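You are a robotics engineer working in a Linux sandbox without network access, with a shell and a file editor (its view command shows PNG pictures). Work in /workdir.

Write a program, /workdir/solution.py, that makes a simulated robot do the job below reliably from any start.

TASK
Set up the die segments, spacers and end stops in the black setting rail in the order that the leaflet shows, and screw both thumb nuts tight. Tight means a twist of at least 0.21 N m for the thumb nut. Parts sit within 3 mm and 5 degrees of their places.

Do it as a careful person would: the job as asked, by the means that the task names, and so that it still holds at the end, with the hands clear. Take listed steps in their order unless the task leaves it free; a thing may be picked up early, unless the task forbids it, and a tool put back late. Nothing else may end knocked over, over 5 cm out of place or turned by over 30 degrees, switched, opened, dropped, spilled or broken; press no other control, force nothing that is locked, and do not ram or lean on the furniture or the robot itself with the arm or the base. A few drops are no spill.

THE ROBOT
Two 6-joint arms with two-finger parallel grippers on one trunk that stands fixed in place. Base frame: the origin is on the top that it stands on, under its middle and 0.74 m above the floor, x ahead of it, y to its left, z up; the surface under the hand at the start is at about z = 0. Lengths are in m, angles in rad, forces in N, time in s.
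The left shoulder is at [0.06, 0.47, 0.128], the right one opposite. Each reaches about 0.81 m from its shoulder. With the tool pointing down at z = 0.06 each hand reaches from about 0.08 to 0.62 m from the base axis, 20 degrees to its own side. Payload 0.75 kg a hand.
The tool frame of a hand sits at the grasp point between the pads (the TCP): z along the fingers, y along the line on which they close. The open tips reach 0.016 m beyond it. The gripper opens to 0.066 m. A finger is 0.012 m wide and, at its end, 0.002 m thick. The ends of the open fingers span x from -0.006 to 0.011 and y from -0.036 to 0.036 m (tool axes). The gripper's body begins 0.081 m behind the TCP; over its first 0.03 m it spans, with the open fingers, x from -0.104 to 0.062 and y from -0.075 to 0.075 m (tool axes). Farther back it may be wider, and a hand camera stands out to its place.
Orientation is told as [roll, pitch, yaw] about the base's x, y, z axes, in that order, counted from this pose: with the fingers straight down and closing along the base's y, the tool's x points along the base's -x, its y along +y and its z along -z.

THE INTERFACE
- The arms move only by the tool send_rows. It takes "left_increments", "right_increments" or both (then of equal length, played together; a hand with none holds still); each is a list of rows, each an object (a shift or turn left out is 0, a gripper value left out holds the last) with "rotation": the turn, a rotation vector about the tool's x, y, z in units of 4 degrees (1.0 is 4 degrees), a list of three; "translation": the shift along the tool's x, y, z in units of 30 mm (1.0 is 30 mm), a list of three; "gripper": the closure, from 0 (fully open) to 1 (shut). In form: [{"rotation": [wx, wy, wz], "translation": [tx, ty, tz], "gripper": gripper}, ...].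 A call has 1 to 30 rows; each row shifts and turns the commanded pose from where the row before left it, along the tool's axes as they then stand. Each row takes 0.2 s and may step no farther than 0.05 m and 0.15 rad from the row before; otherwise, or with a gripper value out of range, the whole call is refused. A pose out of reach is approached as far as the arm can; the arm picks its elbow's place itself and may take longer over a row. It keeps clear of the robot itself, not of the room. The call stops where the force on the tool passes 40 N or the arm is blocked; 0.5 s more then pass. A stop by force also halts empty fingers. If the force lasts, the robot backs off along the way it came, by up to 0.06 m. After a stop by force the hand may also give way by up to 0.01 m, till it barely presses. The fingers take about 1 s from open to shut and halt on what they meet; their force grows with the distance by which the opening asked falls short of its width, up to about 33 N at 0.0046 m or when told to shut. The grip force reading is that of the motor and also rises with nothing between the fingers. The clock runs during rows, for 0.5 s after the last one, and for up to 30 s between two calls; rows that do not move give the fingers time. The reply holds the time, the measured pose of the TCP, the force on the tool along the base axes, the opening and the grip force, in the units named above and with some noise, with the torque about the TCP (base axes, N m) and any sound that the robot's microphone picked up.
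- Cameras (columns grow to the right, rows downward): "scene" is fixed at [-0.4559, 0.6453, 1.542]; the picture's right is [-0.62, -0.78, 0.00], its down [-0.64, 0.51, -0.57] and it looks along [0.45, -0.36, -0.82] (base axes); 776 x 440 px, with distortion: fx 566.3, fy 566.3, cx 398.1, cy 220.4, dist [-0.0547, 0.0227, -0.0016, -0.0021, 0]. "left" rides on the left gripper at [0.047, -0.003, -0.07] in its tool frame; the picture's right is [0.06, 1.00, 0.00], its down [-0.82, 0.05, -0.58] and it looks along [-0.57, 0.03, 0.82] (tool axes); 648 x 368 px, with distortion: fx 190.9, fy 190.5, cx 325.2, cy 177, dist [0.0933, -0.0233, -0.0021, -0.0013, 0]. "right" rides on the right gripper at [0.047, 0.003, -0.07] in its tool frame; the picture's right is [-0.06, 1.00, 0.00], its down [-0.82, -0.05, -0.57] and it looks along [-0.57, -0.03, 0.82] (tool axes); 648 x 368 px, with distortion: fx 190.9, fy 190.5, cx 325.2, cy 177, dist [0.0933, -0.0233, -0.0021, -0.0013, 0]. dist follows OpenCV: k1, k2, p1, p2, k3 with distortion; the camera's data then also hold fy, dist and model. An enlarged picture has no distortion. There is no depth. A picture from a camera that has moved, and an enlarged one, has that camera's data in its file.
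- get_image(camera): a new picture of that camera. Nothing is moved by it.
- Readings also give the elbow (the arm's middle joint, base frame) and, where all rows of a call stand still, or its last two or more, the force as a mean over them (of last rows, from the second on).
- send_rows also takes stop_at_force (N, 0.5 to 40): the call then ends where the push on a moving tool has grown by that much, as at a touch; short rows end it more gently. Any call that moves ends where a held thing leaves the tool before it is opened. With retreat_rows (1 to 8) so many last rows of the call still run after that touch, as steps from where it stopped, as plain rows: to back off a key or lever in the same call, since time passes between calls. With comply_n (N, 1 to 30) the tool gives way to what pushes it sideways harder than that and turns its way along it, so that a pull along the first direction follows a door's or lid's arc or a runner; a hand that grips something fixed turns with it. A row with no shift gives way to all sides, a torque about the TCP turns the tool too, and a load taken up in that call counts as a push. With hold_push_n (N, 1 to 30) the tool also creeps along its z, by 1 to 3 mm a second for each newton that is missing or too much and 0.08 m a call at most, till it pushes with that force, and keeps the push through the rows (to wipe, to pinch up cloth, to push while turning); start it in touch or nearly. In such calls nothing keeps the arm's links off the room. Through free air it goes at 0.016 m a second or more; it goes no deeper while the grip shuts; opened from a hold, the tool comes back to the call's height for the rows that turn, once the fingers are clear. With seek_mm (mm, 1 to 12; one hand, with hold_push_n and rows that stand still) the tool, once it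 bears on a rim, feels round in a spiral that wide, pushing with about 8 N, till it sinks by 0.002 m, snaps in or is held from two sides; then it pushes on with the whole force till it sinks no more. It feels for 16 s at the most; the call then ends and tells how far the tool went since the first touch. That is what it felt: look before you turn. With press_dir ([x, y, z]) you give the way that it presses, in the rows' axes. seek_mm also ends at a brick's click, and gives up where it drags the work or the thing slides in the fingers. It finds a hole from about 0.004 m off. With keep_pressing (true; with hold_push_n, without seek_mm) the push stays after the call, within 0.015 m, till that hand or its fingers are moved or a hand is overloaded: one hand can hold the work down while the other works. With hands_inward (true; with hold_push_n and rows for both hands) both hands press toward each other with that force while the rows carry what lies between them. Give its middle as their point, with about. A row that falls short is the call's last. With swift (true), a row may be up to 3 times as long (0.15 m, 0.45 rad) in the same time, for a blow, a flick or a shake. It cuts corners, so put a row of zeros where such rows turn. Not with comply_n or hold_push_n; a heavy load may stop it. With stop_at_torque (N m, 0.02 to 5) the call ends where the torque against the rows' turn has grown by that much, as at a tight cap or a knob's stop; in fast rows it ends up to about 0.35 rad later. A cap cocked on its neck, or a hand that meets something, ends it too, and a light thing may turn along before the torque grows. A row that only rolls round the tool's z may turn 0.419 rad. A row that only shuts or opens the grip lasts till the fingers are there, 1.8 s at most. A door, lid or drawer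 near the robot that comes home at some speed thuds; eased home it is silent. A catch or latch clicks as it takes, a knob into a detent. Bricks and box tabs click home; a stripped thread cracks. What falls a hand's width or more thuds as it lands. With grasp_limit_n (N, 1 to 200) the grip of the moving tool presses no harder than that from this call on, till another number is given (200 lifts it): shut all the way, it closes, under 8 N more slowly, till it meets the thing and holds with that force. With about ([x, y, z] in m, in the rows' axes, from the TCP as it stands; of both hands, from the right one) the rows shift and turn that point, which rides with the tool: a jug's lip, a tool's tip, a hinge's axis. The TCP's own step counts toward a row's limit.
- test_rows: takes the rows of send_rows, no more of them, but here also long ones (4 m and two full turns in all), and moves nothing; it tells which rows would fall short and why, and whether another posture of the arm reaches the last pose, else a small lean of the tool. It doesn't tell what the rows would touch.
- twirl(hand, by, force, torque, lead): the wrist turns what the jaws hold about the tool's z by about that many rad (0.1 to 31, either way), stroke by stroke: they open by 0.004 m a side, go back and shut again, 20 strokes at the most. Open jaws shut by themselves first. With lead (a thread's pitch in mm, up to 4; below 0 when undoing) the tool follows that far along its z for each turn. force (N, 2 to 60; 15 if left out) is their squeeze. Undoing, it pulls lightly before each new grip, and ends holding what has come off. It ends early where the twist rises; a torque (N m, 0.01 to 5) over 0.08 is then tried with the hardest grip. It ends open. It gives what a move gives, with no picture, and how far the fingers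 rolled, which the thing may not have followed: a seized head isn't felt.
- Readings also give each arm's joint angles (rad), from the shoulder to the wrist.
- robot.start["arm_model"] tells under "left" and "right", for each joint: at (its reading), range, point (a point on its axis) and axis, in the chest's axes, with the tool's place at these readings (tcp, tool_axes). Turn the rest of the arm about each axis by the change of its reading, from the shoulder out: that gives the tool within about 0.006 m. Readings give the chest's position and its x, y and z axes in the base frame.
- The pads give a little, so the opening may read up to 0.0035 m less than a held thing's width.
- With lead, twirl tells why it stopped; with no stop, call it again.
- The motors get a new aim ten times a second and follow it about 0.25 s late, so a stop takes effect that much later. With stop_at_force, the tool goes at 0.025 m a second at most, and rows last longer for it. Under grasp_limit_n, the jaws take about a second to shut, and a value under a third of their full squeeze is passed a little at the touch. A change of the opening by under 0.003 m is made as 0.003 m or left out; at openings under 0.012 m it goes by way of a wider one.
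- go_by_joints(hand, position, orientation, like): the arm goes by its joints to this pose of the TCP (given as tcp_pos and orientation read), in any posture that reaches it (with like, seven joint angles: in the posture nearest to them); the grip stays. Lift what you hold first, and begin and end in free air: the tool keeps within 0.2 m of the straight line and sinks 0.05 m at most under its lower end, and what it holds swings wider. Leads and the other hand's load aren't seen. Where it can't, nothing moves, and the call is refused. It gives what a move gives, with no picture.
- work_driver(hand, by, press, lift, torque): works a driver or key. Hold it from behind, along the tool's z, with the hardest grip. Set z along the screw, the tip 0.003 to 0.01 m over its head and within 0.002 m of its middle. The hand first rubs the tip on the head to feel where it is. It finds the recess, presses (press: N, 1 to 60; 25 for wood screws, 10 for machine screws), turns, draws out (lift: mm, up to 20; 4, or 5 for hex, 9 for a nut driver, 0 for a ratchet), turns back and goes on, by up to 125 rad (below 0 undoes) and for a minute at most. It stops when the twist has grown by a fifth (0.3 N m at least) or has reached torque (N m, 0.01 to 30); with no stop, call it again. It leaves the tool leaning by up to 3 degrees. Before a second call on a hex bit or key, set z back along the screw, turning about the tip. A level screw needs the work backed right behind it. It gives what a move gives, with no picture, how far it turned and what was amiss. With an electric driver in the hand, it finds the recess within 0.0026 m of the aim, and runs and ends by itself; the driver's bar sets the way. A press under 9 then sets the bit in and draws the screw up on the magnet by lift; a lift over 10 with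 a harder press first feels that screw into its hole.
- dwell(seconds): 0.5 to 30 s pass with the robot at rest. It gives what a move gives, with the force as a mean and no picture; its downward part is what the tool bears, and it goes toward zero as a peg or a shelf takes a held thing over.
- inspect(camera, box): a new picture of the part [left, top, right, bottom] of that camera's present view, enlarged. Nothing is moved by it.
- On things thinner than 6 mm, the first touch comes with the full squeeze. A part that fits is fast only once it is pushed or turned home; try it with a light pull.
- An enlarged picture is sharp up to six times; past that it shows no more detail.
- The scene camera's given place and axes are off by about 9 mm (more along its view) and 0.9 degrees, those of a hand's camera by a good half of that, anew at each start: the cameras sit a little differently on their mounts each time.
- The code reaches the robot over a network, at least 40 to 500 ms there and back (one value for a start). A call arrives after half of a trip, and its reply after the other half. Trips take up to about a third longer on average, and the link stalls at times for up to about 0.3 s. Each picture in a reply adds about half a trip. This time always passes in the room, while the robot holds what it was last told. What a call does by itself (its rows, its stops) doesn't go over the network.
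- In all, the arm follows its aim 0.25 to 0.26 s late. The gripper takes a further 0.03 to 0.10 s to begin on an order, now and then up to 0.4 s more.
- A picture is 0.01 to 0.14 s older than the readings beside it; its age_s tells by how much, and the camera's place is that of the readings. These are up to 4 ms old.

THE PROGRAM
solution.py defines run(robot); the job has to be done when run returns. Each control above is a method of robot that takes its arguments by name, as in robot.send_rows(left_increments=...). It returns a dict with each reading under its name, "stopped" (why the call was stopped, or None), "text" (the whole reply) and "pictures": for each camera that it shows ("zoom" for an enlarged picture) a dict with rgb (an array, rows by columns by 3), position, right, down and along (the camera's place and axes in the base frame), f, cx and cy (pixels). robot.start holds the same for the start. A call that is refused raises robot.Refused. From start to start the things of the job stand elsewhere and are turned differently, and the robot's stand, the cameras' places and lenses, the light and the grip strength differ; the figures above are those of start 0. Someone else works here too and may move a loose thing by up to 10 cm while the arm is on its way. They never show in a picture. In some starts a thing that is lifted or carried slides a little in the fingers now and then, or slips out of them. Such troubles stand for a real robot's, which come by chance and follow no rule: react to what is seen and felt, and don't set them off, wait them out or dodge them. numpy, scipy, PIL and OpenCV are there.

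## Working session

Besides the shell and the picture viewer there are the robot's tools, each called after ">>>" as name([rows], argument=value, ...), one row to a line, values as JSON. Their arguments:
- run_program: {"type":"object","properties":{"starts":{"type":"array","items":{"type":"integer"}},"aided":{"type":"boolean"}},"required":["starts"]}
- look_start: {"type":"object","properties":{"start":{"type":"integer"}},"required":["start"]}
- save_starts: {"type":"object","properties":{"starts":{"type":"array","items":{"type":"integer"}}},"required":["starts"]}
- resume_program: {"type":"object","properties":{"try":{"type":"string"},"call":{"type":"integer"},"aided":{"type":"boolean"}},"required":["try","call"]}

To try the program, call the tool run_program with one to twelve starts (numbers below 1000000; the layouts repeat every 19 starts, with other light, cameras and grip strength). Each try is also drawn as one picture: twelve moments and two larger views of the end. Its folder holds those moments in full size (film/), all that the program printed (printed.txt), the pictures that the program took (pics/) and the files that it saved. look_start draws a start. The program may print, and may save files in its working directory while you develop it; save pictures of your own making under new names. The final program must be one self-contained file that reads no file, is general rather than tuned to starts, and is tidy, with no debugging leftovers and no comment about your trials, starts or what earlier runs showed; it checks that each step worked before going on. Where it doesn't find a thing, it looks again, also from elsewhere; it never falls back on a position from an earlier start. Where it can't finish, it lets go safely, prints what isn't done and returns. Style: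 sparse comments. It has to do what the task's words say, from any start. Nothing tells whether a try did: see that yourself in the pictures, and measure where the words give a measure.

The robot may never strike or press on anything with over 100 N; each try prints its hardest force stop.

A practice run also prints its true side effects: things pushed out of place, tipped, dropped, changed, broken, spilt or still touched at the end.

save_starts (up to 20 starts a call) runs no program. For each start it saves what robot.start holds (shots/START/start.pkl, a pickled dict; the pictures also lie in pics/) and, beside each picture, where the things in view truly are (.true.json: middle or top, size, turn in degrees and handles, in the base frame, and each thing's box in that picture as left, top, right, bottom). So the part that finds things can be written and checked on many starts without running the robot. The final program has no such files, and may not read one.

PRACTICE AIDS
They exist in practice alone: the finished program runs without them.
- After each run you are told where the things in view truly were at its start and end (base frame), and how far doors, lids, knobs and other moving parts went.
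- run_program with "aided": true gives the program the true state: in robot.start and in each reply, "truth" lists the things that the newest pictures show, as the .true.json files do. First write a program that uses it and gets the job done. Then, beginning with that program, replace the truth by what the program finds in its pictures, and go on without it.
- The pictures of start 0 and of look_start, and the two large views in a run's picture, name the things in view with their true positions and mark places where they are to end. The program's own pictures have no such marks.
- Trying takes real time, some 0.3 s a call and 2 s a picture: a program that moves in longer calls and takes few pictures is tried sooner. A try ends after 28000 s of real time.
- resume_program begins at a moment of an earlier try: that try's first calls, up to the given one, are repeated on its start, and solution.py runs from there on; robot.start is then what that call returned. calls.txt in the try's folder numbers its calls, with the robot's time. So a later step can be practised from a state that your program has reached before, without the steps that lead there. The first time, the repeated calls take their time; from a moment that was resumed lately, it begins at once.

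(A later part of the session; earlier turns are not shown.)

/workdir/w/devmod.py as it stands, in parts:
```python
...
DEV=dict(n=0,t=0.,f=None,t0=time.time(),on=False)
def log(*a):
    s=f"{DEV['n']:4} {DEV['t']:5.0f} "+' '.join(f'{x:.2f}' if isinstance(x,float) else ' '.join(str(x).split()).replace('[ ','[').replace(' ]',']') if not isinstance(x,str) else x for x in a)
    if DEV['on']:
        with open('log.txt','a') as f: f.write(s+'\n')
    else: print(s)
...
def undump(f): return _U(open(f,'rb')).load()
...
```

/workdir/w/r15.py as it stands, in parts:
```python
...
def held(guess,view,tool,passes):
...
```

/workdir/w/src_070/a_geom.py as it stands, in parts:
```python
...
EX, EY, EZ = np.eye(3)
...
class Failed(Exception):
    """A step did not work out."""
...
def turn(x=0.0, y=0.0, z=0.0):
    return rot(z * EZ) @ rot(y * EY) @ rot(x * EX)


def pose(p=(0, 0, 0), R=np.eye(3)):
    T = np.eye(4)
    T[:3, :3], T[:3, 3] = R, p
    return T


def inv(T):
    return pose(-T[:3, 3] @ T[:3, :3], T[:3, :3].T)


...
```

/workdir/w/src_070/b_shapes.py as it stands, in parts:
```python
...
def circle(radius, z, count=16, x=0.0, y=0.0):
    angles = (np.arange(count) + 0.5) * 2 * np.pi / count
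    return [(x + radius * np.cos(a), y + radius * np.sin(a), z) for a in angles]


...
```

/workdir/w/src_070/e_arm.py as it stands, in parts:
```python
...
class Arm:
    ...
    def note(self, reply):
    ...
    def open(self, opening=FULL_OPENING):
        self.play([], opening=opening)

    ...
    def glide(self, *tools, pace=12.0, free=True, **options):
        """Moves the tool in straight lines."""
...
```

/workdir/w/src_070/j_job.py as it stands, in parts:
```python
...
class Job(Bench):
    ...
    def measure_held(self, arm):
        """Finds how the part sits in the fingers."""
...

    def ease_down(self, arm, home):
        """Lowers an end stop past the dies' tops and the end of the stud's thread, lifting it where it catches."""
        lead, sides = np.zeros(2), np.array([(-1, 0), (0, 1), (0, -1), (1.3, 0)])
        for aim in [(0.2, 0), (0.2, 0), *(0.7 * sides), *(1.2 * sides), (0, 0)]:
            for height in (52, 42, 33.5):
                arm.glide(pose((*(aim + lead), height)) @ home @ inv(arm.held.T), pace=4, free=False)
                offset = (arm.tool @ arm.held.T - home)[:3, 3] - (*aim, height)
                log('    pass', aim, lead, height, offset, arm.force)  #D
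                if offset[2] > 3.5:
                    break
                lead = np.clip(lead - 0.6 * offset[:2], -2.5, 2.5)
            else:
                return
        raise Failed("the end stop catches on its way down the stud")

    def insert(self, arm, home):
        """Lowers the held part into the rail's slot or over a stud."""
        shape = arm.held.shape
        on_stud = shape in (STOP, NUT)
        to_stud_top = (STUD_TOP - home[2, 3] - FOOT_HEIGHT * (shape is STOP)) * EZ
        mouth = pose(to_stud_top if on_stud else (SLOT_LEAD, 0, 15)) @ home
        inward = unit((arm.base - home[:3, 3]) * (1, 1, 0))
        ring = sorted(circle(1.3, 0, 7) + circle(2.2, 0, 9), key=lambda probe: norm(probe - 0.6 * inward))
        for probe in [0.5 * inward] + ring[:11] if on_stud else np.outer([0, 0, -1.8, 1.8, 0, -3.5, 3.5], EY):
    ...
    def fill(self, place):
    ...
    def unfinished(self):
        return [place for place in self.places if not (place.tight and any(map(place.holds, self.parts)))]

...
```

```bash
cd /workdir && cp w/final_070.py solution.py; grep -E 'TRY|->|Error|Failed' runs/073*/log.txt | cut -c1-150
```

```text
  86   214 TRY rub (2.032534971524831, 0.8419035512031976, 0) at42 [0.7 -0.6 42.4] then [0.5 -0.5 39.9] [-1.1 -0.5 13.8]
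  87   216    -> (-1, 0) [-0.8 -1.9 36.9] [7.8 -10.3 -1.8]
  92   223 TRY rub (0.8419035512031977, 2.032534971524831, 0) at42 [0.6 -0.6 44.4] then [0.5 -0.4 39.7] [-3.2 2.1 16.7]
  93   225    -> (-1, 0) [0.6 -0.4 39.7] [7.1 -8.7 4.1]
  94   227    -> (1, 0) [0.6 -0.3 39.7] [-10.6 14.4 2.6]
  95   229    -> (0, 1) [0.5 -0.4 39.7] [-6.1 3.5 8.1]
  96   231    -> (0, -1) [0.7 -0.5 39.7] [8.1 -8.6 3.3]
  97   234    -> (0.7, 0.7) [0.6 -0.4 39.7] [-10.5 12.3 0.9]
  98   236    -> (-0.7, -0.7) [-0.8 -2.2 36.2] [8.2 -10.3 -0.8]
 103   243 TRY rub (-0.8419035512031975, 2.032534971524831, 0) at42 [0.2 -0.5 43.6] then [0.5 -0.2 39.9] [0.4 -2.2 16.9]
 104   245    -> (-1, 0) [0.6 -0.3 39.9] [5.8 -8.3 4.5]
 105   247    -> (1, 0) [0.5 -0.2 40.] [-9.2 12.6 2.2]
 106   249    -> (0, 1) [0.6 -0.1 40.] [-10.3 9.9 1.7]
 107   251    -> (0, -1) [-0.4 -2.2 37.4] [8.4 -7.4 0.2]
 112   259 TRY rub (-2.032534971524831, 0.8419035512031978, 0) at42 [-1.1 -0.9 44.8] then [-0.8 -0.6 36.] [-0.5 -1.9 2.5]
 115   264 TRY rub (-2.0325349715248313, -0.8419035512031974, 0) at42 [-0.8 -1.4 43.7] then [-0.9 -2.1 37.4] [1.3 -1.9 2.9]
 118   270 TRY rub (-0.8419035512031988, -2.0325349715248304, 0) at42 [-0.9 -2.1 44.4] then [-1. -2.2 37.] [1.6 -1.5 2.5]
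 121   275 TRY rub (0.841903551203198, -2.032534971524831, 0) at42 [0.4 -1.4 44.8] then [0. -1.9 37.2] [0.6 -0.5 2.]
 124   280 TRY rub (2.0325349715248304, -0.8419035512031989, 0) at42 [0.6 -0.4 42.2] then [0.8 -0.5 39.8] [0.4 1. 12.9]
 125   282    -> (-1, 0) [0.9 -0.5 39.8] [5.5 -8.5 5.]
 126   284    -> (1, 0) [0.8 -0.6 39.8] [-8.5 11.7 1.4]
 127   286    -> (0, 1) [0.9 -0.5 39.9] [-11.1 8.9 1.9]
 128   288    -> (0, -1) [0.9 -0.7 39.8] [6.9 -6.3 1.8]
 129   290    -> (0.7, 0.7) [0.9 -0.5 39.8] [-11.6 12.7 1.5]
 130   292    -> (-0.7, -0.7) [-0.9 -2.1 37.1] [9.6 -9.6 -1.2]
 135   300 TRY rub2 (2.032534971524831, 0.8419035512031976, 0) at42 [0.5 -0.5 43.5] then [0.6 -0.5 39.9] [-0.6 1.3 15.1]
 136   302    -> (-1, 0) [-0.8 -1.7 37.4] [8.8 -12.1 -1.3]
 141   310 TRY rub2 (0.8419035512031977, 2.032534971524831, 0) at42 [0.7 -0.6 43.3] then [0.5 -0.5 39.8] [-0.3 -0.6 13.2]
 142   312    -> (-1, 0) [-0.8 -1.4 37.5] [8.4 -11.6 -0.3]
 147   320 TRY rub2 (-0.8419035512031975, 2.032534971524831, 0) at42 [-0.2 -0.5 43.8] then [-0.2 -0.7 34.4] [0.7 -2.4 3.1]
 150   325 TRY rub2 (-2.032534971524831, 0.8419035512031978, 0) at42 [-1.1 -1.7 40.9] then [-1.2 -1.8 38.1] [0. -2.7 2.8]
 151   327    -> (-1, 0) [-1.2 -1.8 37.7] [-0.3 -2.6 -0.6]
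 152   329    -> (1, 0) [0.4 -0.3 36.2] [-9.1 13.3 -0.5]
 157   336 TRY rub2 (-2.0325349715248313, -0.8419035512031974, 0) at42 [-0.7 -2.1 44.3] then [-0.8 -2.2 37.9] [1.7 -2.7 3.3]
 160   342 TRY rub2 (-0.8419035512031988, -2.0325349715248304, 0) at42 [-0.8 -2.1 44.6] then [-0.1 -1.9 37.6] [1.3 -2.2 2.6]
 163   348 TRY rub2 (0.841903551203198, -2.032534971524831, 0) at42 [0.6 -1.8 44.] then [0.6 -2.1 39.6] [0.9 -1.3 12.8]
 164   350    -> (-1, 0) [-1. -1.7 38.5] [4.7 -8.6 1.]
 165   352    -> (1, 0) [0.6 -0.7 37.8] [-8.9 11.1 -2.1]
 170   359 TRY rub2 (2.0325349715248304, -0.8419035512031989, 0) at42 [0.4 -0.5 43.1] then [0.7 -0.7 39.7] [2.5 -0.2 16.2]
 171   362    -> (-1, 0) [-0.8 -1.1 37.6] [6.9 -10.9 -0.3]
 176   369 TRY seek (2.032534971524831, 0.8419035512031976, 0) at42 [0.8 -0.4 44.8] then [0.6 -0.4 39.8] [0.4 -1.5 15.5]
 177   381    -> [1.6 -0.6 -0.2] [1.7 -1.4 3.1] stopped in row 3 (left hand): it sank and bears again, or is held from two sides; the commanded pose i
 182   391 TRY seek (0.8419035512031977, 2.032534971524831, 0) at42 [0.2 -0.5 41.] then [0.4 -0.3 39.8] [-1.2 -2.1 17.]
 183   403    -> [1.1 -0.7 0.1] [2.3 -1.8 6.2] stopped in row 3 (left hand): it sank and bears again, or is held from two sides; the commanded pose is
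 188   412 TRY seek (-0.8419035512031975, 2.032534971524831, 0) at42 [-0.2 -0.4 41.6] then [-0.3 -0.4 39.9] [-1.2 -1.1 18.2]
 189   423    -> [0.5 -0.2 9.2] [1.9 -1.7 1.3] stopped in row 3 (left hand): it sank and bears again, or is held from two sides; the commanded pose is
 194   432 TRY seek (-2.032534971524831, 0.8419035512031978, 0) at42 [-0.8 -0.3 42.4] then [-0.9 -0.3 39.8] [0.6 -3.3 16.7]
 195   445    -> [-0.1 -0.8 2.9] [1.7 -1.9 -0.5] stopped in row 3 (left hand): it sank and bears again, or is held from two sides; the commanded pose 
 200   455 TRY seek (-2.0325349715248313, -0.8419035512031974, 0) at42 [-1.2 -0.3 44.9] then [-1.4 -1.3 40.1] [-0.2 -2.1 12.1]
 201   475    -> [-0.4 -1.7 -0.] [-3.8 -6.1 -1.8] None
 206   484 TRY seek (-0.8419035512031988, -2.0325349715248304, 0) at42 [-1. -2. 42.7] then [-1. -2.4 33.2] [1.9 -7.4 4.4]
 209   490 TRY seek (0.841903551203198, -2.032534971524831, 0) at42 [-1.4 -2.3 39.9] then [-1.2 -2.1 32.9] [0.7 -8.2 4.6]
 212   496 TRY seek (2.0325349715248304, -0.8419035512031989, 0) at42 [-1.3 -0.6 41.5] then [-1.2 -0.4 39.8] [0.7 -5.7 21.1]
 213   503    -> [-0.9 -0.8 4.9] [1.5 -2.9 0.6] stopped in row 3 (left hand): it sank and bears again, or is held from two sides; the commanded pose i
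    raise KeyError
KeyError
```

```bash
cd /workdir && python3 - <<'E'
import re
p='w/src/j_job.py'
s=open(p).read()
a=s.index("    def ease_down"); b=s.index("    def insert(")
s=s[:a]+'''    def ease_down(self, arm, home):
        """Lowers an end stop past the dies' tops and the end of the stud's thread, rubbing it free if it catches."""
        def lower(offset, pace):
            arm.glide(pose(offset) @ home @ inv(arm.held.T), pace=pace, free=False)
            log('    pass', np.array(offset), (arm.tool @ arm.held.T - home)[:3, 3], arm.force)  #D
            return (arm.tool @ arm.held.T - home)[2, 3]

        height = lower((0.2, 0, 48), 4)
        for attempt in range(24):
            aim = height - 6.5
            height = lower((0.2, 0, aim), 4)
            if height < 37:
                return
            if height > aim + 3.5:
                height = lower(turn(z=2.4 * attempt) @ (3, 0, height - 2.3), 1)
        raise Failed("the end stop catches on its way down the stud")

'''+s[b:]
open(p,'w').write(s)
E
cat > w/extra_ease.py <<'E'
def run(robot):
    DEV.update(robot=robot,on=True); cv2.setNumThreads(1)
    try:
        job=undump(RESUME); DEV['n']=int(RESUME[-7:-3])
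        for a in job.arms: a.note(robot.start)
        real=Job.ease_down
        def ease(self,arm,home):
            for b in circle(1.6,0,8)+circle(0.8,0,5):
                n=DEV['n']
                try: real(self,arm,pose(b)@home); log('TRY',np.array(b),'calls',DEV['n']-n)
                except Failed as e: log('TRY',np.array(b),'FAILED',e)
                arm.glide(pose(56*EZ)@home@inv(arm.held.T),pace=4,free=False); self.measure_held(arm)
            real(self,arm,home)
        Job.ease_down=ease
        job.fill(job.unfinished()[0])
    except Exception:
        log(traceback.format_exc())
    print('\n'*3000)
E
cp w/extra_ease.py w/extra.py; w/mk.sh 3 runs/071_start570/c0063.pk; rm w/extra.py; grep 'FILL end stop' runs/063_start544/log.txt
```

```text
  53    94 FILL end stop [-159.8 0. 20.] from [-442. -42.3 46.9] up [-0. -0. 1.]
 626   896 FILL end stop [159.8 0. 20.] from [442.2 -42.3 47.2] up [-0. -0. 1.]
```

>>> resume_program(try="071_start570", call=63, aided=true)

```text
start 570: the program ran to its end; ended at 575 s after 234 calls; force stops 0; side effects: none; picture: runs/074_start570/film.png
truly, at the start (base frame, m): end stop middle [0.318, 0.412, 0.047], turned -90.0 degrees; long yellow die segment middle [0.273, -0.101, 0.031], turned 38.0 degrees; short yellow die segment middle [0.317, 0.349, 0.044], turned -90.0 degrees; middle yellow die segment middle [0.265, 0.246, 0.031], turned 120.0 degrees; spacer block middle [0.264, 0.383, 0.022], turned -1.0 degrees; middle blue die segment middle [0.352, -0.242, 0.027], turned 26.0 degrees; long blue die segment middle [0.285, 0.074, 0.031], turned -58.0 degrees; short blue die segment middle [0.403, 0.371, 0.044], turned -90.0 degrees; spacer block middle [0.462, -0.305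, 0.022], turned 9.0 degrees; short green die segment middle [0.317, -0.408, 0.044], turned -90.0 degrees; middle green die segment middle [0.205, -0.038, 0.031], turned 46.0 degrees; long green die segment middle [0.446, -0.114, 0.013], turned -112.0 degrees; end stop middle [0.318, -0.472, 0.047], turned -90.0 degrees; thumb nut middle [0.133, 0.124, 0.009], turned -127.0 degrees; thumb nut middle [0.514, -0.209, 0.009], turned -59.0 degrees; longest yellow die segment middle [0.402, 0.302, 0.044], turned -90.0 degrees
truly, at the end (base frame, m): end stop middle [0.36, 0.13, 0.047], turned -90.0 degrees; long yellow die segment middle [0.273, -0.101, 0.031], turned 38.0 degrees; short yellow die segment middle [0.317, 0.349, 0.044], turned -90.0 degrees; middle yellow die segment middle [0.265, 0.246, 0.031], turned 120.0 degrees; spacer block middle [0.264, 0.383, 0.022], turned -1.0 degrees; middle blue die segment middle [0.352, -0.242, 0.027], turned 26.0 degrees; long blue die segment middle [0.285, 0.074, 0.031], turned -58.0 degrees; short blue die segment middle [0.403, 0.371, 0.044], turned -90.0 degrees; spacer block middle [0.462, -0.305, 0.022], turned 9.0 degrees; short green die segment middle [0.317, -0.408, 0.044], turned -90.0 degrees; middle green die segment middle [0.205, -0.038, 0.031], turned 46.0 degrees; long green die segment middle [0.446, -0.114, 0.013], turned -112.0 degrees; end stop middle [0.318, -0.472, 0.047], turned -90.0 degrees; thumb nut middle [0.133, 0.124, 0.009], turned -127.0 degrees; thumb nut middle [0.514, -0.209, 0.009], turned -59.0 degrees; longest yellow die segment middle [0.402, 0.302, 0.044], turned -90.0 degrees
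```

```bash
cd /workdir && cp w/final_070.py solution.py; grep -E 'TRY|Error|Failed|PLACED|STOP' runs/074*/log.txt | cut -c1-150; grep held runs/074*/log.txt | cut -c30-110
```

```text
 100   238 TRY [1.5 0.6 0.] calls 17
 149   325 TRY [0.6 1.5 0.] FAILED the end stop catches on its way down the stud
 158   340 TRY [-0.6 1.5 0.] calls 7
 167   355 TRY [-1.5 0.6 0.] calls 7
 176   370 TRY [-1.5 -0.6 0.] calls 7
 181   378 TRY [-0.6 -1.5 0.] calls 3
 187   387 TRY [0.6 -1.5 0.] calls 4
 206   420 TRY [1.5 -0.6 0.] calls 17
 231   463 TRY [0.6 0.5 0.] calls 23
 252   500 TRY [-0.2 0.8 0.] calls 19
 257   507 TRY [-0.8 0. 0.] calls 3
 265   521 TRY [-0.2 -0.8 0.] calls 6
 284   553 TRY [0.6 -0.5 0.] calls 17
 297   574   PLACED end stop [-1.7 -0.2 -0.3]
n 225 sup 0.98 moved [0.6 -0.1 1.7] [0.4 -0.1 -0.4] at [-442.1 -43.4 134.5]
n 219 sup 0.98 moved [0.1 -0. -0.1] [0. 0.1 0.1] at [-160.9 2.3 129.5]
n 218 sup 0.97 moved [0.1 -0. 0.] [0.1 0.4 0.1] at [-158.4 1. 100.6]
n 209 sup 0.99 moved [0.3 -0. -0.2] [0.1 0.8 -0.2] at [-158.6 1. 100.7]
n 207 sup 0.98 moved [-0. 0. -0.] [0. 0.1 0.] at [-158.7 0.9 101.2]
n 207 sup 0.98 moved [-0. 0. 0.] [-0. 0.1 0.] at [-158.5 0.9 101.4]
n 207 sup 0.98 moved [0. 0. -0.] [-0. -0. -0.] at [-158.6 1.1 100.1]
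n 207 sup 0.98 moved [0. 0. -0.] [-0. -0. -0.] at [-158.9 0.9 101.3]
n 207 sup 0.98 moved [-0. -0. 0.] [-0. 0. 0.] at [-158.8 1. 101.]
n 207 sup 0.98 moved [0.1 0. -0.1] [-0. 0.3 -0.] at [-158.9 1.2 101.1]
n 204 sup 0.98 moved [0.3 -0. -0.1] [0.1 1.1 -0.1] at [-158.8 1. 101.2]
n 207 sup 0.98 moved [0.2 -0. -0.1] [0.1 0.5 -0.1] at [-158.7 1. 102.]
n 203 sup 0.97 moved [-0. 0. -0.1] [-0. 0.2 -0.] at [-159. 1. 100.8]
n 203 sup 0.97 moved [0.1 0. -0.] [-0. 0.3 -0.] at [-158.7 0.9 97.5]
n 204 sup 0.97 moved [0.1 -0. -0.] [0. 0.3 -0.] at [-159. 0.8 100.8]
```

```bash
cd /workdir; cmp solution.py w/final_070.py && echo same; wc solution.py; diff -r w/src w/src_070
```

```text
same
 2079 12080 99176 solution.py
diff -r w/src/j_job.py w/src_070/j_job.py
229,239c229,239
<         """Lowers an end stop past the dies' tops and the end of the stud's thread, rubbing it free if it catches."""
<         def lower(offset, pace):
<             arm.glide(pose(offset) @ home @ inv(arm.held.T), pace=pace, free=False)
<             log('    pass', np.array(offset), (arm.tool @ arm.held.T - home)[:3, 3], arm.force)  #D
<             return (arm.tool @ arm.held.T - home)[2, 3]
< 
<         height = lower((0.2, 0, 48), 4)
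<         for attempt in range(24):
<             aim = height - 6.5
<             height = lower((0.2, 0, aim), 4)
<             if height < 37:
---
>         """Lowers an end stop past the dies' tops and the end of the stud's thread, lifting it where it catches."""
>         lead, sides = np.zeros(2), np.array([(-1, 0), (0, 1), (0, -1), (1.3, 0)])
>         for aim in [(0.2, 0), (0.2, 0), *(0.7 * sides), *(1.2 * sides), (0, 0)]:
>             for height in (52, 42, 33.5):
>                 arm.glide(pose((*(aim + lead), height)) @ home @ inv(arm.held.T), pace=4, free=False)
>                 offset = (arm.tool @ arm.held.T - home)[:3, 3] - (*aim, height)
>                 log('    pass', aim, lead, height, offset, arm.force)  #D
>                 if offset[2] > 3.5:
>                     break
>                 lead = np.clip(lead - 0.6 * offset[:2], -2.5, 2.5)
>             else:
241,242d240
<             if height > aim + 3.5:
<                 height = lower(turn(z=2.4 * attempt) @ (3, 0, height - 2.3), 1)
```

>>> run_program(starts=[571,572,573,574,575,576])

```text
start 571: the program ran to its end; ended at 936 s after 631 calls; force stops 0; side effects: none; picture: runs/075_start571/film.png
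truly, at the start (base frame, m): end stop middle [0.267, 0.412, 0.047], turned -90.0 degrees; long yellow die segment middle [0.211, 0.398, 0.031], turned 29.0 degrees; short yellow die segment middle [0.267, 0.349, 0.044], turned -90.0 degrees; middle yellow die segment middle [0.265, 0.496, 0.031], turned 149.0 degrees; spacer block middle [0.222, 0.236, 0.022], turned 170.0 degrees; middle blue die segment middle [0.186, 0.003, 0.031], turned -140.0 degrees; long blue die segment middle [0.166, 0.294, 0.031], turned 131.0 degrees; short blue die segment middle [0.352, 0.371, 0.044], turned -90.0 degrees; spacer block middle [0.197, -0.24, 0.022], turned 53.0 degrees; short green die segment middle [0.268, -0.408, 0.044], turned -90.0 degrees; middle green die segment middle [0.191, -0.422, 0.031], turned -85.0 degrees; long green die segment middle [0.391, -0.194, 0.031], turned -168.0 degrees; end stop middle [0.268, -0.472, 0.047], turned -90.0 degrees; thumb nut middle [0.169, -0.129, 0.009], turned -138.0 degrees; thumb nut middle [0.253, -0.029, 0.009], turned 178.0 degrees; longest yellow die segment middle [0.352, 0.302, 0.044], turned -90.0 degrees
truly, at the end (base frame, m): end stop middle [0.31, 0.129, 0.047], turned 90.0 degrees; long yellow die segment middle [0.31, 0.09, 0.044], turned -90.0 degrees; short yellow die segment middle [0.31, 0.062, 0.044], turned -90.0 degrees; middle yellow die segment middle [0.31, 0.042, 0.044], turned 90.0 degrees; spacer block middle [0.31, 0.02, 0.035], turned 90.0 degrees; middle blue die segment middle [0.31, -0.003, 0.044], turned -90.0 degrees; long blue die segment middle [0.31, -0.035, 0.044], turned 90.0 degrees; short blue die segment middle [0.31, -0.063, 0.044], turned 90.0 degrees; spacer block middle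 [0.31, -0.08, 0.035], turned 90.0 degrees; short green die segment middle [0.31, -0.098, 0.044], turned -90.0 degrees; middle green die segment middle [0.31, -0.119, 0.044], turned 90.0 degrees; long green die segment middle [0.31, -0.151, 0.044], turned 90.0 degrees; end stop middle [0.31, -0.19, 0.047], turned -90.0 degrees; thumb nut middle [0.31, -0.19, 0.083], turned 169.0 degrees; thumb nut middle [0.31, 0.13, 0.083], turned 95.0 degrees; longest green die segment middle [0.353, -0.46, 0.044], turned -90.0 degrees
The thumb nut holds a twist of 0.39 N m.
The thumb nut holds a twist of 0.39 N m.
All parts are in their places and both thumb nuts are tight.

start 572: the program ran to its end; ended at 1429 s after 798 calls; force stops 0; side effects: none; picture: runs/075_start572/film.png
truly, at the start (base frame, m): end stop middle [0.318, 0.412, 0.047], turned -90.0 degrees; long yellow die segment middle [0.26, -0.081, 0.031], turned 30.0 degrees; short yellow die segment middle [0.317, 0.349, 0.044], turned -90.0 degrees; middle yellow die segment middle [0.438, 0.485, 0.031], turned -32.0 degrees; spacer block middle [0.21, 0.362, 0.022], turned 103.0 degrees; middle blue die segment middle [0.272, -0.03, 0.031], turned 28.0 degrees; long blue die segment middle [0.233, 0.414, 0.031], turned -36.0 degrees; short blue die segment middle [0.402, 0.371, 0.044], turned -90.0 degrees; spacer block middle [0.455, -0.336, 0.022], turned 92.0 degrees; short green die segment middle [0.317, -0.408, 0.044], turned -90.0 degrees; middle green die segment middle [0.325, -0.55, 0.031], turned 13.0 degrees; long green die segment middle [0.239, -0.53, 0.031], turned 141.0 degrees; end stop middle [0.318, -0.472, 0.047], turned -90.0 degrees; thumb nut middle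 [0.441, 0.029, 0.009], turned 63.0 degrees; thumb nut middle [0.109, -0.009, 0.009], turned -179.0 degrees; longest yellow die segment middle [0.402, 0.302, 0.044], turned -90.0 degrees
truly, at the end (base frame, m): end stop middle [0.36, 0.129, 0.047], turned -89.0 degrees; long yellow die segment middle [0.36, 0.091, 0.044], turned 90.0 degrees; short yellow die segment middle [0.36, 0.064, 0.044], turned -90.0 degrees; middle yellow die segment middle [0.36, 0.043, 0.044], turned 90.0 degrees; spacer block middle [0.36, 0.019, 0.035], turned -90.0 degrees; middle blue die segment middle [0.36, -0.003, 0.044], turned -90.0 degrees; long blue die segment middle [0.36, -0.036, 0.044], turned 91.0 degrees; short blue die segment middle [0.36, -0.063, 0.044], turned -89.0 degrees; spacer block middle [0.36, -0.081, 0.035], turned 90.0 degrees; short green die segment middle [0.36, -0.098, 0.044], turned -90.0 degrees; middle green die segment middle [0.36, -0.118, 0.044], turned 90.0 degrees; long green die segment middle [0.36, -0.151, 0.044], turned 90.0 degrees; end stop middle [0.36, -0.19, 0.047], turned 90.0 degrees; thumb nut middle [0.36, 0.13, 0.083], turned -152.0 degrees; thumb nut middle [0.36, -0.19, 0.083], turned -130.0 degrees; longest green die segment middle [0.403, -0.46, 0.044], turned -90.0 degrees
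The thumb nut holds a twist of 0.40 N m.
Looking again: the end stop catches on its way down the stud
The thumb nut holds a twist of 0.43 N m.
All parts are in their places and both thumb nuts are tight.

start 573: the program ran to its end; ended at 1086 s after 630 calls; force stops 0; side effects: none; picture: runs/075_start573/film.png
truly, at the start (base frame, m): end stop middle [0.318, 0.412, 0.047], turned -90.0 degrees; long yellow die segment middle [0.463, -0.059, 0.031], turned -14.0 degrees; short yellow die segment middle [0.317, 0.349, 0.044], turned -90.0 degrees; middle yellow die segment middle [0.274, 0.457, 0.031], turned 38.0 degrees; spacer block middle [0.26, 0.337, 0.022], turned 152.0 degrees; middle blue die segment middle [0.217, -0.204, 0.031], turned 37.0 degrees; long blue die segment middle [0.472, 0.048, 0.031], turned 94.0 degrees; short blue die segment middle [0.402, 0.371, 0.044], turned -90.0 degrees; spacer block middle [0.19, -0.337, 0.022], turned 78.0 degrees; short green die segment middle [0.317, -0.408, 0.044], turned -90.0 degrees; middle green die segment middle [0.237, -0.347, 0.031], turned 73.0 degrees; long green die segment middle [0.188, -0.281, 0.031], turned 131.0 degrees; end stop middle [0.318, -0.472, 0.047], turned -90.0 degrees; thumb nut middle [0.5, 0.269, 0.009], turned -153.0 degrees; thumb nut middle [0.223, 0.143, 0.009], turned -1.0 degrees; longest yellow die segment middle [0.402, 0.302, 0.044], turned -90.0 degrees
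truly, at the end (base frame, m): end stop middle [0.36, 0.129, 0.047], turned -90.0 degrees; long yellow die segment middle [0.36, 0.091, 0.044], turned 90.0 degrees; short yellow die segment middle [0.36, 0.064, 0.044], turned -90.0 degrees; middle yellow die segment middle [0.36, 0.044, 0.044], turned 90.0 degrees; spacer block middle [0.36, 0.021, 0.035], turned 90.0 degrees; middle blue die segment middle [0.36, -0.002, 0.044], turned -90.0 degrees; long blue die segment middle [0.36, -0.035, 0.044], turned 90.0 degrees; short blue die segment middle [0.36, -0.063, 0.044], turned -89.0 degrees; spacer block middle [0.36, -0.08, 0.035], turned 91.0 degrees; short green die segment middle [0.36, -0.099, 0.044], turned -90.0 degrees; middle green die segment middle [0.36, -0.119, 0.044], turned 90.0 degrees; long green die segment middle [0.36, -0.151, 0.044], turned -90.0 degrees; end stop middle [0.36, -0.189, 0.047], turned 90.0 degrees; thumb nut middle [0.36, 0.13, 0.083], turned 96.0 degrees; thumb nut middle [0.36, -0.19, 0.083], turned -38.0 degrees; longest green die segment middle [0.403, -0.46, 0.044], turned -90.0 degrees
The thumb nut holds a twist of 0.40 N m.
The thumb nut holds a twist of 0.40 N m.
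All parts are in their places and both thumb nuts are tight.

start 574: the program ran to its end; ended at 1061 s after 661 calls; force stops 0; side effects: none; picture: runs/075_start574/film.png
truly, at the start (base frame, m): end stop middle [0.317, 0.412, 0.047], turned -90.0 degrees; long yellow die segment middle [0.41, 0.519, 0.031], turned 28.0 degrees; short yellow die segment middle [0.317, 0.349, 0.044], turned -90.0 degrees; middle yellow die segment middle [0.238, 0.409, 0.031], turned 94.0 degrees; spacer block middle [0.207, 0.173, 0.022], turned 128.0 degrees; middle blue die segment middle [0.413, 0.021, 0.031], turned -82.0 degrees; long blue die segment middle [0.467, 0.488, 0.031], turned 79.0 degrees; short blue die segment middle [0.402, 0.371, 0.044], turned -90.0 degrees; spacer block middle [0.36, -0.349, 0.026], turned 90.0 degrees; short green die segment middle [0.318, -0.408, 0.044], turned -90.0 degrees; middle green die segment middle [0.435, -0.168, 0.031], turned -166.0 degrees; long green die segment middle [0.237, -0.217, 0.031], turned 21.0 degrees; end stop middle [0.318, -0.472, 0.047], turned -90.0 degrees; thumb nut middle [0.29, -0.051, 0.009], turned 55.0 degrees; longest yellow die segment middle [0.402, 0.302, 0.044], turned -90.0 degrees; leaflet middle [0.604, -0.115, 0.133], turned -95.0 degrees
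truly, at the end (base frame, m): end stop middle [0.36, 0.129, 0.047], turned -90.0 degrees; long yellow die segment middle [0.36, 0.091, 0.044], turned -90.0 degrees; short yellow die segment middle [0.36, 0.064, 0.044], turned -90.0 degrees; middle yellow die segment middle [0.36, 0.044, 0.044], turned 90.0 degrees; spacer block middle [0.36, 0.021, 0.035], turned 90.0 degrees; middle blue die segment middle [0.36, -0.001, 0.044], turned -90.0 degrees; long blue die segment middle [0.36, -0.034, 0.044], turned -90.0 degrees; short blue die segment middle [0.36, -0.064, 0.044], turned 90.0 degrees; spacer block middle [0.36, -0.081, 0.035], turned 90.0 degrees; short green die segment middle [0.36, -0.099, 0.044], turned 90.0 degrees; middle green die segment middle [0.36, -0.119, 0.044], turned -90.0 degrees; long green die segment middle [0.36, -0.151, 0.044], turned -90.0 degrees; end stop middle [0.36, -0.189, 0.047], turned 90.0 degrees; thumb nut middle [0.36, 0.13, 0.083], turned 157.0 degrees; thumb nut middle [0.36, -0.19, 0.083], turned 85.0 degrees; longest green die segment middle [0.403, -0.46, 0.044], turned -90.0 degrees
The thumb nut holds a twist of 0.42 N m.
The thumb nut holds a twist of 0.40 N m.
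All parts are in their places and both thumb nuts are tight.

start 575: the program ran to its end; ended at 950 s after 649 calls; force stops 0; side effects: none; picture: runs/075_start575/film.png
truly, at the start (base frame, m): end stop middle [0.317, 0.412, 0.047], turned -90.0 degrees; long yellow die segment middle [0.177, -0.002, 0.031], turned 145.0 degrees; short yellow die segment middle [0.317, 0.349, 0.044], turned -90.0 degrees; middle yellow die segment middle [0.228, 0.348, 0.031], turned 12.0 degrees; spacer block middle [0.27, 0.315, 0.022], turned 167.0 degrees; middle blue die segment middle [0.438, -0.062, 0.031], turned -95.0 degrees; long blue die segment middle [0.176, 0.113, 0.031], turned -133.0 degrees; short blue die segment middle [0.402, 0.371, 0.044], turned -90.0 degrees; spacer block middle [0.245, -0.372, 0.022], turned -30.0 degrees; short green die segment middle [0.318, -0.408, 0.044], turned -90.0 degrees; middle green die segment middle [0.266, -0.277, 0.031], turned 130.0 degrees; long green die segment middle [0.453, 0.009, 0.031], turned 29.0 degrees; end stop middle [0.318, -0.472, 0.047], turned -90.0 degrees; thumb nut middle [0.3, -0.08, 0.009], turned 75.0 degrees; thumb nut middle [0.276, -0.149, 0.009], turned 146.0 degrees; longest yellow die segment middle [0.402, 0.302, 0.044], turned -90.0 degrees
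truly, at the end (base frame, m): end stop middle [0.36, 0.13, 0.047], turned -90.0 degrees; long yellow die segment middle [0.36, 0.091, 0.044], turned 90.0 degrees; short yellow die segment middle [0.36, 0.063, 0.044], turned -90.0 degrees; middle yellow die segment middle [0.36, 0.043, 0.044], turned -90.0 degrees; spacer block middle [0.36, 0.021, 0.035], turned -90.0 degrees; middle blue die segment middle [0.36, -0.002, 0.044], turned -90.0 degrees; long blue die segment middle [0.36, -0.034, 0.044], turned -90.0 degrees; short blue die segment middle [0.36, -0.062, 0.044], turned -90.0 degrees; spacer block middle [0.36, -0.079, 0.035], turned -90.0 degrees; short green die segment middle [0.36, -0.097, 0.044], turned -90.0 degrees; middle green die segment middle [0.36, -0.118, 0.044], turned 90.0 degrees; long green die segment middle [0.36, -0.151, 0.044], turned 90.0 degrees; end stop middle [0.361, -0.189, 0.047], turned 90.0 degrees; thumb nut middle [0.36, 0.13, 0.083], turned -24.0 degrees; thumb nut middle [0.36, -0.19, 0.083], turned 157.0 degrees; longest green die segment middle [0.403, -0.46, 0.044], turned -90.0 degrees
The thumb nut holds a twist of 0.42 N m.
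The thumb nut holds a twist of 0.43 N m.
All parts are in their places and both thumb nuts are tight.

start 576: the program ran to its end; ended at 1128 s after 705 calls; force stops 0; side effects: none; picture: runs/075_start576/film.png
truly, at the start (base frame, m): end stop middle [0.318, 0.512, 0.047], turned -90.0 degrees; long yellow die segment middle [0.266, 0.001, 0.031], turned -26.0 degrees; short yellow die segment middle [0.317, 0.449, 0.044], turned -90.0 degrees; middle yellow die segment middle [0.279, 0.105, 0.031], turned 35.0 degrees; spacer block middle [0.321, 0.215, 0.022], turned -89.0 degrees; middle blue die segment middle [0.437, -0.09, 0.031], turned 134.0 degrees; long blue die segment middle [0.473, 0.314, 0.031], turned -56.0 degrees; short blue die segment middle [0.402, 0.471, 0.044], turned -90.0 degrees; spacer block middle [0.474, 0.015, 0.022], turned -33.0 degrees; short green die segment middle [0.317, -0.308, 0.044], turned -90.0 degrees; middle green die segment middle [0.198, -0.103, 0.031], turned 22.0 degrees; long green die segment middle [0.257, -0.332, 0.031], turned 149.0 degrees; end stop middle [0.318, -0.372, 0.047], turned -90.0 degrees; thumb nut middle [0.196, 0.115, 0.009], turned -92.0 degrees; thumb nut middle [0.434, 0.116, 0.009], turned -101.0 degrees; longest yellow die segment middle [0.402, 0.402, 0.044], turned -90.0 degrees
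truly, at the end (base frame, m): end stop middle [0.36, 0.229, 0.047], turned 90.0 degrees; long yellow die segment middle [0.36, 0.191, 0.044], turned -90.0 degrees; short yellow die segment middle [0.36, 0.163, 0.044], turned -90.0 degrees; middle yellow die segment middle [0.36, 0.143, 0.044], turned 90.0 degrees; spacer block middle [0.36, 0.02, 0.035], turned 90.0 degrees; middle blue die segment middle [0.36, 0.098, 0.044], turned 90.0 degrees; long blue die segment middle [0.36, 0.065, 0.044], turned -90.0 degrees; short blue die segment middle [0.36, 0.037, 0.044], turned 90.0 degrees; spacer block middle [0.36, 0.121, 0.035], turned 90.0 degrees; short green die segment middle [0.36, 0.002, 0.044], turned 90.0 degrees; middle green die segment middle [0.36, -0.018, 0.044], turned 90.0 degrees; long green die segment middle [0.36, -0.051, 0.044], turned 90.0 degrees; end stop middle [0.36, -0.091, 0.047], turned 90.0 degrees; thumb nut middle [0.36, -0.09, 0.083], turned -47.0 degrees; longest yellow die segment middle [0.402, 0.402, 0.044], turned -90.0 degrees; middle pen tube middle [0.3, -0.805, 0.039], turned -99.0 degrees
Looking again: the thumb nut is not where it was
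The thumb nut holds a twist of 0.38 N m.
The thumb nut holds a twist of 0.40 N m.
All parts are in their places and both thumb nuts are tight.
```

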